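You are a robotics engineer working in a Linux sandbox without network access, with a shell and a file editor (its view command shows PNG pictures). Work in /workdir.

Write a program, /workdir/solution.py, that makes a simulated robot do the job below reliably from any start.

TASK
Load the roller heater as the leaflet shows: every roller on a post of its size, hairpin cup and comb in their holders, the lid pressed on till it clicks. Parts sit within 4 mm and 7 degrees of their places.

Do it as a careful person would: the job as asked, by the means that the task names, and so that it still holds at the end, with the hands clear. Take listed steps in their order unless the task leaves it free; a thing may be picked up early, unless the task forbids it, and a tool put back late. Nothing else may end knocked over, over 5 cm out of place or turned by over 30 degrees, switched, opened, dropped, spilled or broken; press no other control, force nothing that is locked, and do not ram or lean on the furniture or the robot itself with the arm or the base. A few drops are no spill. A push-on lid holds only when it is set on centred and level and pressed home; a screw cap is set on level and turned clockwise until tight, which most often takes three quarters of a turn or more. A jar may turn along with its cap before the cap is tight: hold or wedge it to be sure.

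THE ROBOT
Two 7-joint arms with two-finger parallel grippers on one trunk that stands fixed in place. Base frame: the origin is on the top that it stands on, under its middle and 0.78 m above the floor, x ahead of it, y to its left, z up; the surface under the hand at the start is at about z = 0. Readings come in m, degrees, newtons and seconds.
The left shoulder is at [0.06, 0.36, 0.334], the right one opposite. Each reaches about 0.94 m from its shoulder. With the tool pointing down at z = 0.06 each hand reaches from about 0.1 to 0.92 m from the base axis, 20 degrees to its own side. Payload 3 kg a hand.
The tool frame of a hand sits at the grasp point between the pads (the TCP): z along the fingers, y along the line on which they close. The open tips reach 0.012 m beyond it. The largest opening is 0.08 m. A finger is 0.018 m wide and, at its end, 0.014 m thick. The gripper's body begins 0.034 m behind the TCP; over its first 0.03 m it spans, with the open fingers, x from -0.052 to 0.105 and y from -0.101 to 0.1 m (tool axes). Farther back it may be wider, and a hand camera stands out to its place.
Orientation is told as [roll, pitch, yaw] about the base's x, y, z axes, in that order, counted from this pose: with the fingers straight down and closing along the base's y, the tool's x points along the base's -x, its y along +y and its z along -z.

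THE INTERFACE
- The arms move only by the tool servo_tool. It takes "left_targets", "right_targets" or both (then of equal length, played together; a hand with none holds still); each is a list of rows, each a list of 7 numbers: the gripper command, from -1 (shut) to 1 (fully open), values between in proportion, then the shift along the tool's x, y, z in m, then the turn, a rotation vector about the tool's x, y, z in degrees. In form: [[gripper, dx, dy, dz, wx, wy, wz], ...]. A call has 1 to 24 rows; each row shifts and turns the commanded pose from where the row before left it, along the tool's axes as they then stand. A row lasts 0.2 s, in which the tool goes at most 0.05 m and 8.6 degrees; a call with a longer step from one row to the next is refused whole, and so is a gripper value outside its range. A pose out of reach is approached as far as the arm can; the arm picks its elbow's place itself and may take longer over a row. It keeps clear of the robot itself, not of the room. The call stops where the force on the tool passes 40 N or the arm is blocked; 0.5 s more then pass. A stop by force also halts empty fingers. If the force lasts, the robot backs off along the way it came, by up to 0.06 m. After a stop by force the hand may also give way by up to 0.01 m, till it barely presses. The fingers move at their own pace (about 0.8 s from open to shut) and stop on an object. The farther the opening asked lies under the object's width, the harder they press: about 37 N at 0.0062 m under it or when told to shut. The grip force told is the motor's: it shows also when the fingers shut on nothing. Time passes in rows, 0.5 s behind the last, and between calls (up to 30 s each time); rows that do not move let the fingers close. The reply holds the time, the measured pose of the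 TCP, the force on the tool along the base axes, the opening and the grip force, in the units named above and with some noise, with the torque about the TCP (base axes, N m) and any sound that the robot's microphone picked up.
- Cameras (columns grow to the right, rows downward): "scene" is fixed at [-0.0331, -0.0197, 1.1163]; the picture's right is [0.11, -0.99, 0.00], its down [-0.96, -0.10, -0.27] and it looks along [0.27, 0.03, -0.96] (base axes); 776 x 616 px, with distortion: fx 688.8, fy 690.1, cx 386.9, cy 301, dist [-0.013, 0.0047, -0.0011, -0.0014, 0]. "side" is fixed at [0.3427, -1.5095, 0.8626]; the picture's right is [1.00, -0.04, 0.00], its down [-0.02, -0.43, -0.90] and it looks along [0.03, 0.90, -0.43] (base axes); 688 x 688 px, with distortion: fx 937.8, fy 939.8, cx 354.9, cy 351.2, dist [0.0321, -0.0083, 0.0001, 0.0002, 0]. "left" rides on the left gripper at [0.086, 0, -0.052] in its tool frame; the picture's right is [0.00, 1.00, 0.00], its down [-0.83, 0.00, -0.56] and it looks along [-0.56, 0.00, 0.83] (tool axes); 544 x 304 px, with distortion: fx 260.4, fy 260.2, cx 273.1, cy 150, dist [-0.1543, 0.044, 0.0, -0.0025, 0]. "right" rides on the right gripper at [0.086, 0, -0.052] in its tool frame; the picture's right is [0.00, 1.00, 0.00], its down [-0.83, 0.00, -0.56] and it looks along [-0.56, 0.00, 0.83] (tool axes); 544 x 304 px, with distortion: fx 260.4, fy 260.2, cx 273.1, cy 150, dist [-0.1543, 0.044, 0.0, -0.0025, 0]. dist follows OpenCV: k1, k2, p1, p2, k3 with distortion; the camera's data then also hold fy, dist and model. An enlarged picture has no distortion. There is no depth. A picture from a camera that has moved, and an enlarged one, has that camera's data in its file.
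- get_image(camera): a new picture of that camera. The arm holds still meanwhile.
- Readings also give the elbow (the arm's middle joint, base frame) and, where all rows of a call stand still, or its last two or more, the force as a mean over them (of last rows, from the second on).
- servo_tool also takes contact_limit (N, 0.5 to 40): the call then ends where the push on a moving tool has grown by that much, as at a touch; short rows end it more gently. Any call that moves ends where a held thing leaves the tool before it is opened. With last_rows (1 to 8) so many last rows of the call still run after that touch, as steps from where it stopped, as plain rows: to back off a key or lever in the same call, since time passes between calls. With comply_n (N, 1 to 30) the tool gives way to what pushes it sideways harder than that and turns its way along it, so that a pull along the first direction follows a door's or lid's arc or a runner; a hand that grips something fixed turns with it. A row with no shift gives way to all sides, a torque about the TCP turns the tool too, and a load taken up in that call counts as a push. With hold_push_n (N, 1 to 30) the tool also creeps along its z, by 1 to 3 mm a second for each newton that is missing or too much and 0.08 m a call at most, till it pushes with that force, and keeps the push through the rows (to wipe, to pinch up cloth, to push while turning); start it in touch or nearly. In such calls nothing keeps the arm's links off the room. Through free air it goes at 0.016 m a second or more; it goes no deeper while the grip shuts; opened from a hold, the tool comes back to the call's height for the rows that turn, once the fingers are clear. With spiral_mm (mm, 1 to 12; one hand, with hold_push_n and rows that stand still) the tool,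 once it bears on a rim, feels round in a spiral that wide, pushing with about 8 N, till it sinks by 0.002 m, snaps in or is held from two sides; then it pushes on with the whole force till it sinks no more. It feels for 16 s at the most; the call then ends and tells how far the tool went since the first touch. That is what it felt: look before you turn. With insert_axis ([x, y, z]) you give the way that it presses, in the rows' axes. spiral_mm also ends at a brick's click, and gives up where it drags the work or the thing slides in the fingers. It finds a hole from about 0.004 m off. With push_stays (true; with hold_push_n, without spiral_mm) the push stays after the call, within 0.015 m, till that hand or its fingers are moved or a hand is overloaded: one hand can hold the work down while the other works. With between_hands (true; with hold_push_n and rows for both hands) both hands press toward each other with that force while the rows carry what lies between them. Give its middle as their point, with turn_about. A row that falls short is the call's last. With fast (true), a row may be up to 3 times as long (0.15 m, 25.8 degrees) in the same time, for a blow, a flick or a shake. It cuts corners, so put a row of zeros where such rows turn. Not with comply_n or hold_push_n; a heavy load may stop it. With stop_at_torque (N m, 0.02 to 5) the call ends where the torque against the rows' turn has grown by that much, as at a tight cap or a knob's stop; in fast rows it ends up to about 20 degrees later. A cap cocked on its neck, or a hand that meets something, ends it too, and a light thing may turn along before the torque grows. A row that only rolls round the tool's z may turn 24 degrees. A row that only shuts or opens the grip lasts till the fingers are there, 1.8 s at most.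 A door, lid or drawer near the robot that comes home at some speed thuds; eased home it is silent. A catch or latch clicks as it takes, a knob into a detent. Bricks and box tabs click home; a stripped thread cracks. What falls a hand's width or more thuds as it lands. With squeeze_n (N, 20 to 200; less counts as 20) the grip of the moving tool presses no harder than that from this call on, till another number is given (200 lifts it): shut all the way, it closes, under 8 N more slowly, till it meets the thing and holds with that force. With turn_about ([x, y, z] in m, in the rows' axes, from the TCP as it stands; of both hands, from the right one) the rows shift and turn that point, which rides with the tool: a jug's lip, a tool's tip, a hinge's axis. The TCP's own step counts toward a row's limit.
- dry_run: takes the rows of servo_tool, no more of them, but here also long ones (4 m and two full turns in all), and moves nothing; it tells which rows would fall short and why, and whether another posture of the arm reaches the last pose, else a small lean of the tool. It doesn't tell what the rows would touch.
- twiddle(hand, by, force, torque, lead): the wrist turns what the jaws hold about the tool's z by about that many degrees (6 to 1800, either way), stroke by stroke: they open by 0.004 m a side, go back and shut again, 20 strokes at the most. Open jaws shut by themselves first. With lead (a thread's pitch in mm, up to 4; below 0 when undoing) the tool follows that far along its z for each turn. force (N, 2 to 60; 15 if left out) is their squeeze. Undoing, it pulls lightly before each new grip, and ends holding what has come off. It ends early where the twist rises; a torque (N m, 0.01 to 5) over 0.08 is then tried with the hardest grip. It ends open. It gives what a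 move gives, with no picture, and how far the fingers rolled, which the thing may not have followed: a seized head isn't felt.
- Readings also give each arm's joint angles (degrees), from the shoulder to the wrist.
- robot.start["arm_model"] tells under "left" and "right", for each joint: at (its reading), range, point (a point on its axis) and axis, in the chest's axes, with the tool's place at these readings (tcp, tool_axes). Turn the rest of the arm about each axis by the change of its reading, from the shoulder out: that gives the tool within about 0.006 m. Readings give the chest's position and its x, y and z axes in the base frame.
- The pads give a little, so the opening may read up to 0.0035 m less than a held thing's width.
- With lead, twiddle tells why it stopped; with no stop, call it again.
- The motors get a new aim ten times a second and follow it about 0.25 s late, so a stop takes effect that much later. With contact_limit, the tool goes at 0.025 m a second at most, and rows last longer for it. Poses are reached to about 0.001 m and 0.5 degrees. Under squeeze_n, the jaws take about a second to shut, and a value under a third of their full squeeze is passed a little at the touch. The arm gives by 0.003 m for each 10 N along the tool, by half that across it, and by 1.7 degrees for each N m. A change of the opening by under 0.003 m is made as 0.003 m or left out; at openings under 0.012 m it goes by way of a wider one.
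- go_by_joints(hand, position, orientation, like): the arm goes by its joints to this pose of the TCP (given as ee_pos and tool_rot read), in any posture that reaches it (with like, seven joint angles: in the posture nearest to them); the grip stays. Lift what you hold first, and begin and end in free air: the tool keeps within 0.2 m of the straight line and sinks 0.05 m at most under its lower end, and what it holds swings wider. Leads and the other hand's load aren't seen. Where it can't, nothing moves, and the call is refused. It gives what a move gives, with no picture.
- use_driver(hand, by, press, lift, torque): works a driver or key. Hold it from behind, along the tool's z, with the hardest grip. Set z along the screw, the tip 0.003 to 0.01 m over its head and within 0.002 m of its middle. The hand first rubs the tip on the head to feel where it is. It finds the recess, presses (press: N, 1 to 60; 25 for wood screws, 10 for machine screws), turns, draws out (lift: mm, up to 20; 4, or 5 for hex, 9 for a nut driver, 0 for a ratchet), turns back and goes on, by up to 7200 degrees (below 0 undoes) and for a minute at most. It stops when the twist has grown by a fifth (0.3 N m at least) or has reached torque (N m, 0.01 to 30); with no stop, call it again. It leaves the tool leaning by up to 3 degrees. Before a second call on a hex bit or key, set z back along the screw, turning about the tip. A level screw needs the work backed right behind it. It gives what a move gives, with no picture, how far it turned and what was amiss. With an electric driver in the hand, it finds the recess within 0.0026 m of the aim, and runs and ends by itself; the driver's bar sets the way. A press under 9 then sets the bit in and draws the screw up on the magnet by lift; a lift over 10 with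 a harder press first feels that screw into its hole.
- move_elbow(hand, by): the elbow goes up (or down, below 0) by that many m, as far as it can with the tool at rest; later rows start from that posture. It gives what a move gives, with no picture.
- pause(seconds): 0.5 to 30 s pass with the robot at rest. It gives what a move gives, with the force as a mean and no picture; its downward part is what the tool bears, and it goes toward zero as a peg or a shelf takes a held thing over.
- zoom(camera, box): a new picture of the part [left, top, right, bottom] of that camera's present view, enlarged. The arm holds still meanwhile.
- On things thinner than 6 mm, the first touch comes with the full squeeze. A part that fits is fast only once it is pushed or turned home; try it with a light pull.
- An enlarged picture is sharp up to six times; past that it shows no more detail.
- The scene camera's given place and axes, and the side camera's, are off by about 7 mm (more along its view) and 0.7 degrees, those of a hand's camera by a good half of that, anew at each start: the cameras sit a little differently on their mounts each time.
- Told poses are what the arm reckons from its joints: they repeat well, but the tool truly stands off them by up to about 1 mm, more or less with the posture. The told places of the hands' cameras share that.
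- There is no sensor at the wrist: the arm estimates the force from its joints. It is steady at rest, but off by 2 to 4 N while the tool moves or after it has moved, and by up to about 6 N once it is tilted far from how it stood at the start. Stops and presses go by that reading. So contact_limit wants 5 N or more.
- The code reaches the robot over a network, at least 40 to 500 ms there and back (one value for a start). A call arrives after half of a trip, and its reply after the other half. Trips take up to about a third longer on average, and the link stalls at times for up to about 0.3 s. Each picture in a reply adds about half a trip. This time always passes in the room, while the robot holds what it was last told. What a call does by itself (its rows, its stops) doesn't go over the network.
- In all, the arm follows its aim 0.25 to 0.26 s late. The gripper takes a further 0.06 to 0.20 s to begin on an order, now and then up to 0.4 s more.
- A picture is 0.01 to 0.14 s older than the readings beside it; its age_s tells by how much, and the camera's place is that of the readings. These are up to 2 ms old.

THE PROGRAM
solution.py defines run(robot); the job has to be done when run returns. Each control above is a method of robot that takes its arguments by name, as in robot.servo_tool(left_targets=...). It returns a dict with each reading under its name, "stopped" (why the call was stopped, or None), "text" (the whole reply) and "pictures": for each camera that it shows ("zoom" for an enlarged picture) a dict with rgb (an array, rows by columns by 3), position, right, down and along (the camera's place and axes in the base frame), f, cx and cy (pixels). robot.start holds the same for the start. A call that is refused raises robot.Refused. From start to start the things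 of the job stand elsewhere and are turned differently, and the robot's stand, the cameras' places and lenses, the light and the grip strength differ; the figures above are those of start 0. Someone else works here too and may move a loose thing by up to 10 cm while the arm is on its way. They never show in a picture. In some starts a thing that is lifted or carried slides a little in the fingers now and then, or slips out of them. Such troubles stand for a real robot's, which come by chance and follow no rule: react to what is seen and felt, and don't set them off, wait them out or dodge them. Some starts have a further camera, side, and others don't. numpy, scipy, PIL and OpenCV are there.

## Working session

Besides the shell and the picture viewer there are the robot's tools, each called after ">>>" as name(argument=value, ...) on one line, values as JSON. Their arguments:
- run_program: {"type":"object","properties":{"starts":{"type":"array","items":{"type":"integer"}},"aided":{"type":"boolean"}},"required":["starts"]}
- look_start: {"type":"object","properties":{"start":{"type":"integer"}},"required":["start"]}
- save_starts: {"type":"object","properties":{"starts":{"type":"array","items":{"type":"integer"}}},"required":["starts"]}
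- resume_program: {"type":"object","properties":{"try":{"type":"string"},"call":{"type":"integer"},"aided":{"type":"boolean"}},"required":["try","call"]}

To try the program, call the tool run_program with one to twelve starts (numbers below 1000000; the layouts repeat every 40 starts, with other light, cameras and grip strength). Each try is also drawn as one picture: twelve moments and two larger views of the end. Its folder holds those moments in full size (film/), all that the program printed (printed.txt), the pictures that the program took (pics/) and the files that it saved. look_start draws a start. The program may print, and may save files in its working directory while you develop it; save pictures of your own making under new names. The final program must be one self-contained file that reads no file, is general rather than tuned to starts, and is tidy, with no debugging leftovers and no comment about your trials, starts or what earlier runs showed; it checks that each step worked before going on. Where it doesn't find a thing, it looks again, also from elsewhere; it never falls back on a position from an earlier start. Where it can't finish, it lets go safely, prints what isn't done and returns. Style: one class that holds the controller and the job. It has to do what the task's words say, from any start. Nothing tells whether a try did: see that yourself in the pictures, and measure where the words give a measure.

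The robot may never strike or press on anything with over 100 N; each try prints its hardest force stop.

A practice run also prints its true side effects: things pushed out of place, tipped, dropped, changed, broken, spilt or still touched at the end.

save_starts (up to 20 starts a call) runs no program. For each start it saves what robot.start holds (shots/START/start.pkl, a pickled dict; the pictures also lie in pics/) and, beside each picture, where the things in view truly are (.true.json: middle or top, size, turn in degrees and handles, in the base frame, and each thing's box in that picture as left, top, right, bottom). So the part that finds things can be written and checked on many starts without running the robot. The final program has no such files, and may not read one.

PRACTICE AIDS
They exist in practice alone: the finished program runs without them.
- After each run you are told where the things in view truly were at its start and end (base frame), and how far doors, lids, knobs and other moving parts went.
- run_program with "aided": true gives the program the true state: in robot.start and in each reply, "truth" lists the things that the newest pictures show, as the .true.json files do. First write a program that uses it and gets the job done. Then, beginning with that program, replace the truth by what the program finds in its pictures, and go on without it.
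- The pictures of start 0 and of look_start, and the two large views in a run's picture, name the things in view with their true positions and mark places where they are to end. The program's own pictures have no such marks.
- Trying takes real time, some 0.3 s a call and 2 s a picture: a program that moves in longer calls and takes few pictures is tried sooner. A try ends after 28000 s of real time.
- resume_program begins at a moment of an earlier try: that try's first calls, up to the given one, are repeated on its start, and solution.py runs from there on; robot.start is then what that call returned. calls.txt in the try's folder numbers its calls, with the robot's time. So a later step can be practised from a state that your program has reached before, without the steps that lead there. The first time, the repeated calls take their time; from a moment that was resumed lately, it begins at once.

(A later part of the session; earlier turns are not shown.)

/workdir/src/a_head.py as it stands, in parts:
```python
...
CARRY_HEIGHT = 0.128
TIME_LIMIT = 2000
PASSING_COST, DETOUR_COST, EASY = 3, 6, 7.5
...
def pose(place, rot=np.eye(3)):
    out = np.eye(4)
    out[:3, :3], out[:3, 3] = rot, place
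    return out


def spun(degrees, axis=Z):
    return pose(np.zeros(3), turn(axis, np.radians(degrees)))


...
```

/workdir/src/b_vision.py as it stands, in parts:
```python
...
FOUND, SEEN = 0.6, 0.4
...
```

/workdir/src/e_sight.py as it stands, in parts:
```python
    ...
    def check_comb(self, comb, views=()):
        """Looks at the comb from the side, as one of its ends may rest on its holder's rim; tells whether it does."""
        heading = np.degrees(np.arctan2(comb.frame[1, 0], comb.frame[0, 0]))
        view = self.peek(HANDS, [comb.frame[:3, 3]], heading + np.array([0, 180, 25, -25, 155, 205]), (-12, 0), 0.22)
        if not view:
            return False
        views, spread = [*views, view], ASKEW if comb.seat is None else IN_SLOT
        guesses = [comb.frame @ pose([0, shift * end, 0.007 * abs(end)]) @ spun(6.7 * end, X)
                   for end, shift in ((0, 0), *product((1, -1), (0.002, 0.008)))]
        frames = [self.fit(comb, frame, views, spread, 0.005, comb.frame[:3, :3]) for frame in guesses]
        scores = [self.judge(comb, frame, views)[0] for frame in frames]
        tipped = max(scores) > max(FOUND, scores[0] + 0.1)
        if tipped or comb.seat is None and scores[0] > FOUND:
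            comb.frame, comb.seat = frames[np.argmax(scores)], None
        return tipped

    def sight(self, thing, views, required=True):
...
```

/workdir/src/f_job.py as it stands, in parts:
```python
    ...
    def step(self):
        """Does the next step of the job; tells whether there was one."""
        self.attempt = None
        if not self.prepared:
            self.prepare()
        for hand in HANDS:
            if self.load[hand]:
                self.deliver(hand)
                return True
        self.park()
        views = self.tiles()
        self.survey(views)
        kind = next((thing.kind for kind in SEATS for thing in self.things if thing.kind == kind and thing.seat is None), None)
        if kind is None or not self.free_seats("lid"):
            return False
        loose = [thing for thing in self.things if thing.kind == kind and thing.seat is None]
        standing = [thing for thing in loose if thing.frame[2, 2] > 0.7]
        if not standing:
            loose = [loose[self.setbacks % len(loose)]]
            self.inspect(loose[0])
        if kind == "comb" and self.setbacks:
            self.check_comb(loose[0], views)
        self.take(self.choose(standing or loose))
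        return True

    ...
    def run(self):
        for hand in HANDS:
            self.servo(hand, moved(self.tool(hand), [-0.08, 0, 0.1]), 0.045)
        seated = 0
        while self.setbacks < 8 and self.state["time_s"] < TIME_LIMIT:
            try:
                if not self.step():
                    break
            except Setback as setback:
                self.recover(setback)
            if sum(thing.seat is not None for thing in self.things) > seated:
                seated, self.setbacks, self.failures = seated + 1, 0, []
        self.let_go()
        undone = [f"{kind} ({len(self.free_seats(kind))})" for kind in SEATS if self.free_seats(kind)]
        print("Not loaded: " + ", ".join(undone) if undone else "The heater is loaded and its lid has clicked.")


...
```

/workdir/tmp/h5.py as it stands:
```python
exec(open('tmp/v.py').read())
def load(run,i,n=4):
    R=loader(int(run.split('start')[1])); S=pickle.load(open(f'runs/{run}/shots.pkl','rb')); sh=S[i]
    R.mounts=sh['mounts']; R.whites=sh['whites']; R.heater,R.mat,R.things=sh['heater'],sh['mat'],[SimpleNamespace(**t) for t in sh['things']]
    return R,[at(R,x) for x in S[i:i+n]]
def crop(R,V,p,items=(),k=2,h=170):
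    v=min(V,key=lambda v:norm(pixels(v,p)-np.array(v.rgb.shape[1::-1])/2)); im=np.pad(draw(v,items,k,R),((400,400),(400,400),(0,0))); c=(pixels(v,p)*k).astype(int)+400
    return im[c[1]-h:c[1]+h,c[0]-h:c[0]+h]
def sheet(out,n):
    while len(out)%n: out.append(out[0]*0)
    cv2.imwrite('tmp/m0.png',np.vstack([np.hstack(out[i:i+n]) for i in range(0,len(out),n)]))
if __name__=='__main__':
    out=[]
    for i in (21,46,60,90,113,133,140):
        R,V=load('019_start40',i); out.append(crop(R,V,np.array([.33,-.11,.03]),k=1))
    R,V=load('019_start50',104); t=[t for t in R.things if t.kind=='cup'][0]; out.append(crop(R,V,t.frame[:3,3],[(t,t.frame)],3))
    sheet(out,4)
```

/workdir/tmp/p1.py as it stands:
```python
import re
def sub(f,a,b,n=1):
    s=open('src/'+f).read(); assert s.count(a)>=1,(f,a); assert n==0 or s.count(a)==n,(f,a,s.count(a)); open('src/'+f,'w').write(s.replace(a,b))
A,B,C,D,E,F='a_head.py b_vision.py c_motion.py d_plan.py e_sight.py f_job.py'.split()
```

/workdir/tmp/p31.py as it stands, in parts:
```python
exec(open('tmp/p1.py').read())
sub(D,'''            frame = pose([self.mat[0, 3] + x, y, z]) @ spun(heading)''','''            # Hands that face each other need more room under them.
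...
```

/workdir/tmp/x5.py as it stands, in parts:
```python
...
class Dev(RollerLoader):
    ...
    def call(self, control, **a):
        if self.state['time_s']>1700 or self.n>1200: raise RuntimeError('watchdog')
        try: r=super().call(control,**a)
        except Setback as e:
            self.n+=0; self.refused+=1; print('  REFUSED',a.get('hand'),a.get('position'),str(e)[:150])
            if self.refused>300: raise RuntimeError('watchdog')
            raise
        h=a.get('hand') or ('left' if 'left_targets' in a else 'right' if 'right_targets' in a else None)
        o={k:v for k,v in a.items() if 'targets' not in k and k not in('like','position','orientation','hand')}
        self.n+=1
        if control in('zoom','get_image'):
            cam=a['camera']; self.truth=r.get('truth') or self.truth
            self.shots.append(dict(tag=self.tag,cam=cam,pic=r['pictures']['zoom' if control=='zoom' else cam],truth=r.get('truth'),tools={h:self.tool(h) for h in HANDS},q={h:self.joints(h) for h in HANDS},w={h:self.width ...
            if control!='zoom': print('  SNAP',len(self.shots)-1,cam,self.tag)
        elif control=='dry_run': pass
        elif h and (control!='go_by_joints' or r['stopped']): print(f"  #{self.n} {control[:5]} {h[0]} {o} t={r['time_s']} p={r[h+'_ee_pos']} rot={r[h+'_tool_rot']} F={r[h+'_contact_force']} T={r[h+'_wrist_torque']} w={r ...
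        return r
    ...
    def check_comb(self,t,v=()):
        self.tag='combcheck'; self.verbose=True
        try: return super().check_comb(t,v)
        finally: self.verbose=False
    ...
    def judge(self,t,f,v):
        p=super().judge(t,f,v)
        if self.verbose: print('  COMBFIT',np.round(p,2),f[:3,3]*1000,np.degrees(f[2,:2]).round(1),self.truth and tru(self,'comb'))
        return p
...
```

View /workdir/runs/033_start244/film.png

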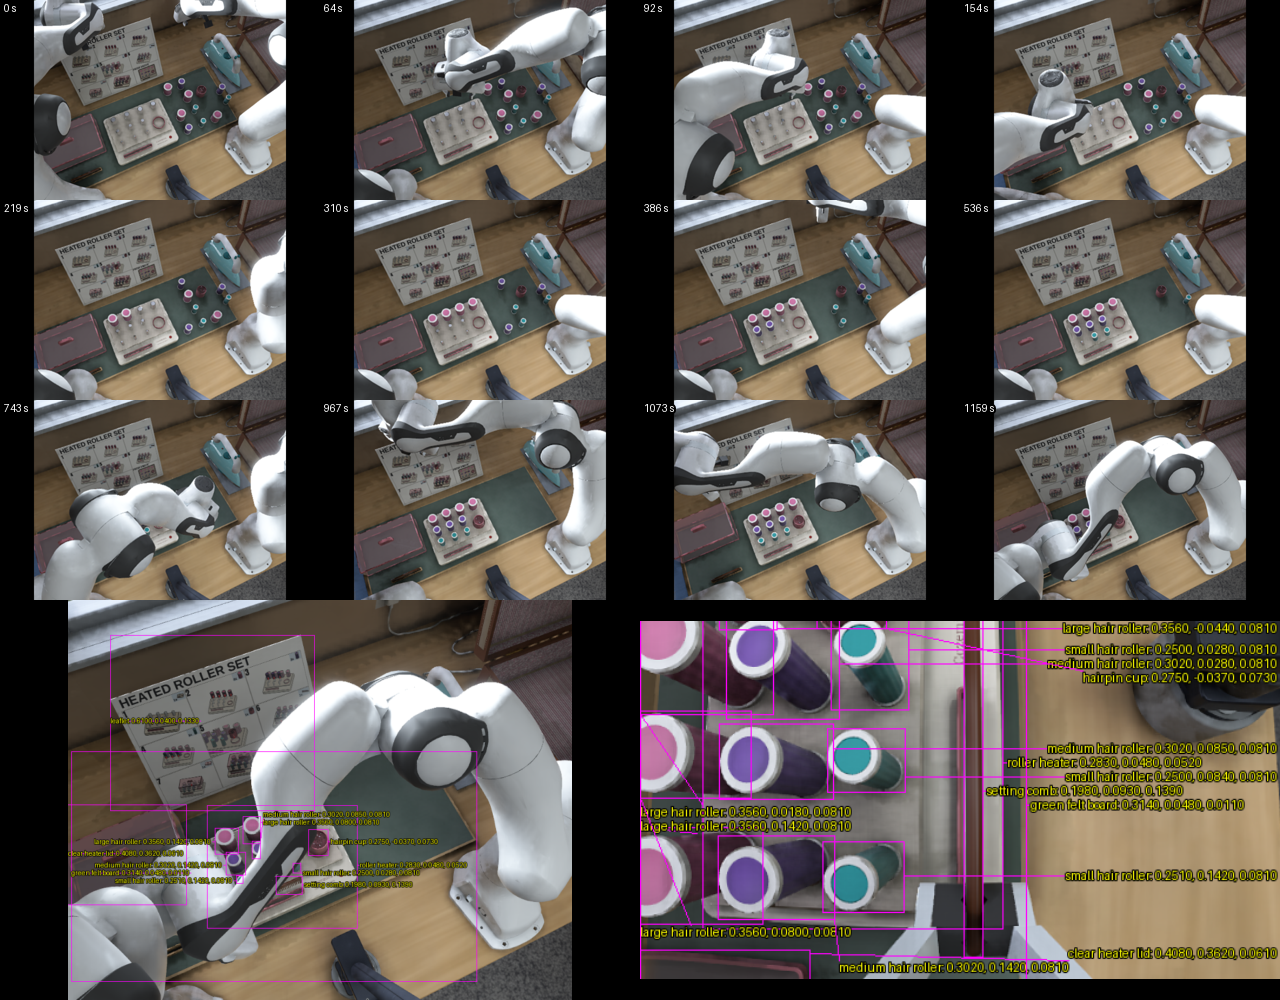

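```bash
cd /workdir; cat > tmp/k3.py <<'E'
exec(open('tmp/p1.py').read())
sub(E,'''        """Looks at the comb from the side, as one of its ends may rest on its holder's rim; tells whether it does."""''',
'''        """Looks at the comb from the side; tells whether it is off its noted place, as with one end on its holder's rim."""''')
sub(E,'''        guesses = [comb.frame @ pose([0, shift * end, 0.007 * abs(end)]) @ spun(6.7 * end, X)
                   for end, shift in ((0, 0), *product((1, -1), (0.002, 0.008)))]
''','''        slides = (0, 0.008, -0.008, 0.016, -0.016, 0.024, -0.024) if comb.seat is None else (0,)
        guesses = [comb.frame @ pose(slide * Y) for slide in slides]
        guesses += [comb.frame @ pose([0, slide * end, 0.007]) @ spun(6.7 * end, X)
                    for end, slide in product((1, -1), (0.002, 0.008))]
''')
sub(E,'''        tipped = max(scores) > max(FOUND, scores[0] + 0.1)
        if tipped or comb.seat is None and scores[0] > FOUND:
            comb.frame, comb.seat = frames[np.argmax(scores)], None
        return tipped
''','''        off = max(scores) > max(FOUND, scores[0] + 0.1)
        if off or comb.seat is None and max(scores) > FOUND:
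            comb.frame, comb.seat = frames[np.argmax(scores)], None
        return off
''')
sub(F,'''        if kind == "comb" and self.setbacks:''','''        if kind == "comb" and (self.setbacks or self.judge(loose[0], loose[0].frame, views)[1] < 0.8):''')
sub(F,'self.setbacks < 8','self.setbacks < MOST_SETBACKS')
sub(A,'TIME_LIMIT = 2000','TIME_LIMIT, MOST_SETBACKS = 3000, 12')
E
python tmp/k3.py; sed -i "s/time_s'\]>1700 or self.n>1200/time_s']>2400 or self.n>1500/" tmp/x5.py
cat > tmp/k4.py <<'E'
__name__='x'; exec(open('tmp/h5.py').read())
out=[]
for i in (133,138,143):
    R,V=load('032_start244',i,5)
    comb=[t for t in R.things if t.kind=='comb'][0]; b=comb.frame
    R.peek=lambda *a:V[4]
    j=R.judge
    def jj(t,f,v): p=j(t,f,v); print('   ',np.round(p,2),f[:3,3]*1000,np.degrees(f[2,:2])); return p
    print('tiles',R.judge(comb,comb.frame,V[:4])); R.judge=jj
    print(b[:3,3]*1000,R.check_comb(comb,V[:4]),comb.frame[:3,3]*1000)
    out.append(crop(R,V[4:],comb.frame[:3,3],[(comb,comb.frame)],2,220))
sheet(out,3)
E
OMP_NUM_THREADS=1 python tmp/k4.py
```

```text
tiles (np.float64(0.3), np.float64(0.1875))
    [0.71 1.  ] [197.78 342.44  28.32] [0.   0.37]
    [0.68 1.  ] [197.72 349.81  28.51] [0.   0.38]
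    [0.77 1.  ] [197.8  333.8   28.21] [0.   0.53]
    [0.65 1.  ] [197.65 356.84  28.59] [0.  0.4]
    [1. 1.] [197.67 329.41  28.07] [0.   0.33]
    [0.61 1.  ] [197.83 367.32  28.85] [-0.    0.15]
    [0.77 1.  ] [197.85 318.73  28.12] [-0.   0.6]
    [0.38 1.  ] [197.5  344.81  34.74] [0.   7.23]
    [0.44 1.  ] [197.38 347.23  34.75] [-0.    7.51]
    [0.08 1.  ] [195.45 341.14  35.75] [ 0.02 -6.64]
    [0.42 1.  ] [196.33 333.33  34.24] [ 0.03 -7.  ]
[197.67 342.41  28.99] True [197.67 329.41  28.07]
tiles (np.float64(0.3), np.float64(0.1875))
    [0.84 1.  ] [197.99 339.01  27.57] [0.   0.73]
    [0.71 1.  ] [197.96 348.4   27.7 ] [-0.    0.61]
    [0.81 1.  ] [197.9  332.36  27.58] [0.   0.82]
    [0.65 1.  ] [197.73 356.46  27.93] [0.   0.92]
    [1. 1.] [197.99 329.22  27.47] [0.   0.46]
    [0.59 1.  ] [197.82 366.5   28.31] [0.   0.65]
    [0.77 1.  ] [198.03 318.72  27.32] [-0.    0.71]
    [0.47 1.  ] [196.38 340.46  36.5 ] [0.02 7.74]
    [0.4 1. ] [197.89 347.1   33.96] [-0.    7.64]
    [0.08 1.  ] [195.59 340.84  35.03] [ 0.01 -6.24]
    [0.38 1.  ] [196.18 333.57  34.15] [ 0.01 -6.43]
[197.78 342.44  28.32] True [197.99 329.22  27.47]
tiles (np.float64(1.0), np.float64(0.25))
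    [0.8 1. ] [198.29 336.77  26.7 ] [-0.    0.95]
    [0.77 1.  ] [198.29 345.1   26.86] [-0.   0.9]
    [1. 1.] [198.24 329.79  26.65] [-0.    0.59]
    [0.75 1.  ] [198.29 353.    27.04] [-0.    0.98]
    [0.81 1.  ] [198.37 324.66  26.52] [-0.    0.75]
    [0.68 1.  ] [198.37 363.08  27.3 ] [-0.    0.72]
    [0.67 1.  ] [198.37 314.1   26.42] [-0.   0.8]
    [0.45 1.  ] [196.57 337.69  35.62] [0.03 8.32]
    [0.39 1.  ] [196.82 343.56  35.79] [0.02 7.82]
    [0.1 1. ] [196.31 336.27  33.46] [ 0.01 -6.09]
    [0.5 1. ] [196.27 327.33  33.3 ] [ 0.01 -6.25]
[197.99 339.01  27.57] True [198.24 329.79  26.65]
```

View /workdir/tmp/m0.png

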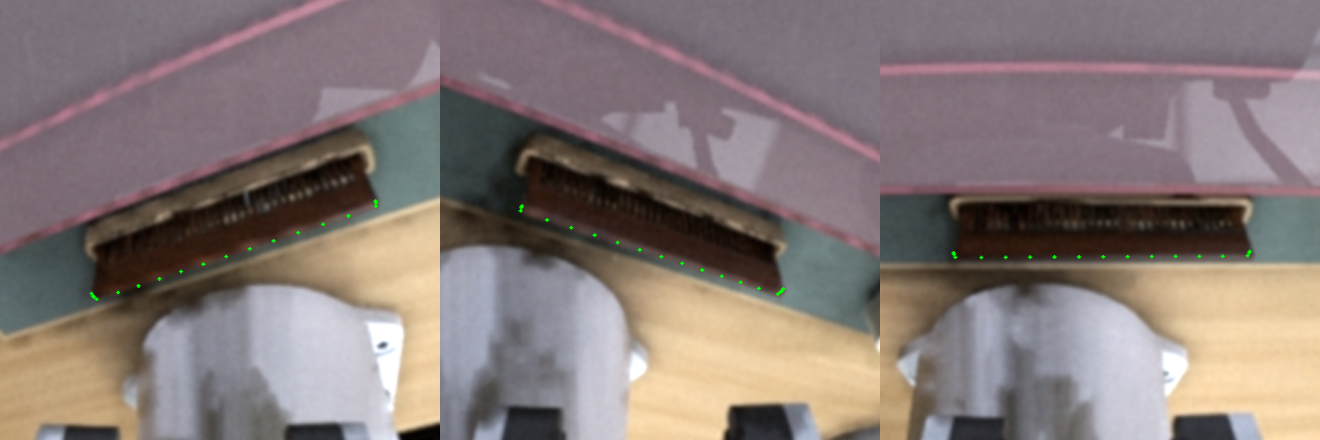

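```bash
cd /workdir; cat src/*.py > solution.py; python - <<'E'
import ast,re
s=open('solution.py').read(); t=ast.parse(s)
names=[n.name for n in ast.walk(t) if isinstance(n,(ast.FunctionDef,ast.ClassDef))]+[x.id for n in t.body if isinstance(n,ast.Assign) for tt in n.targets for x in ast.walk(tt) if isinstance(x,ast.Name)]+[a.asname or a.name for n in t.body if isinstance(n,(ast.Import,ast.ImportFrom)) for a in n.names]
print([n for n in names if len(re.findall(r'\b'+n+r'\b',s))<2])
print(max(map(len,s.splitlines())), len(s.splitlines()))
print([l for l in s.splitlines() if 'print' in l or 'open(' in l])
E
python -m pyflakes solution.py 2>&1 | head; cp -r src bak/src_034
```

```text
['__init__']
128 1702
['        print(f"Setback: {setback}")', '                print(f"Setback: {setback}")', '        print("Not loaded: " + ", ".join(undone) if undone else "The heater is loaded and its lid has clicked.")']
python3.13: No module named pyflakes
```

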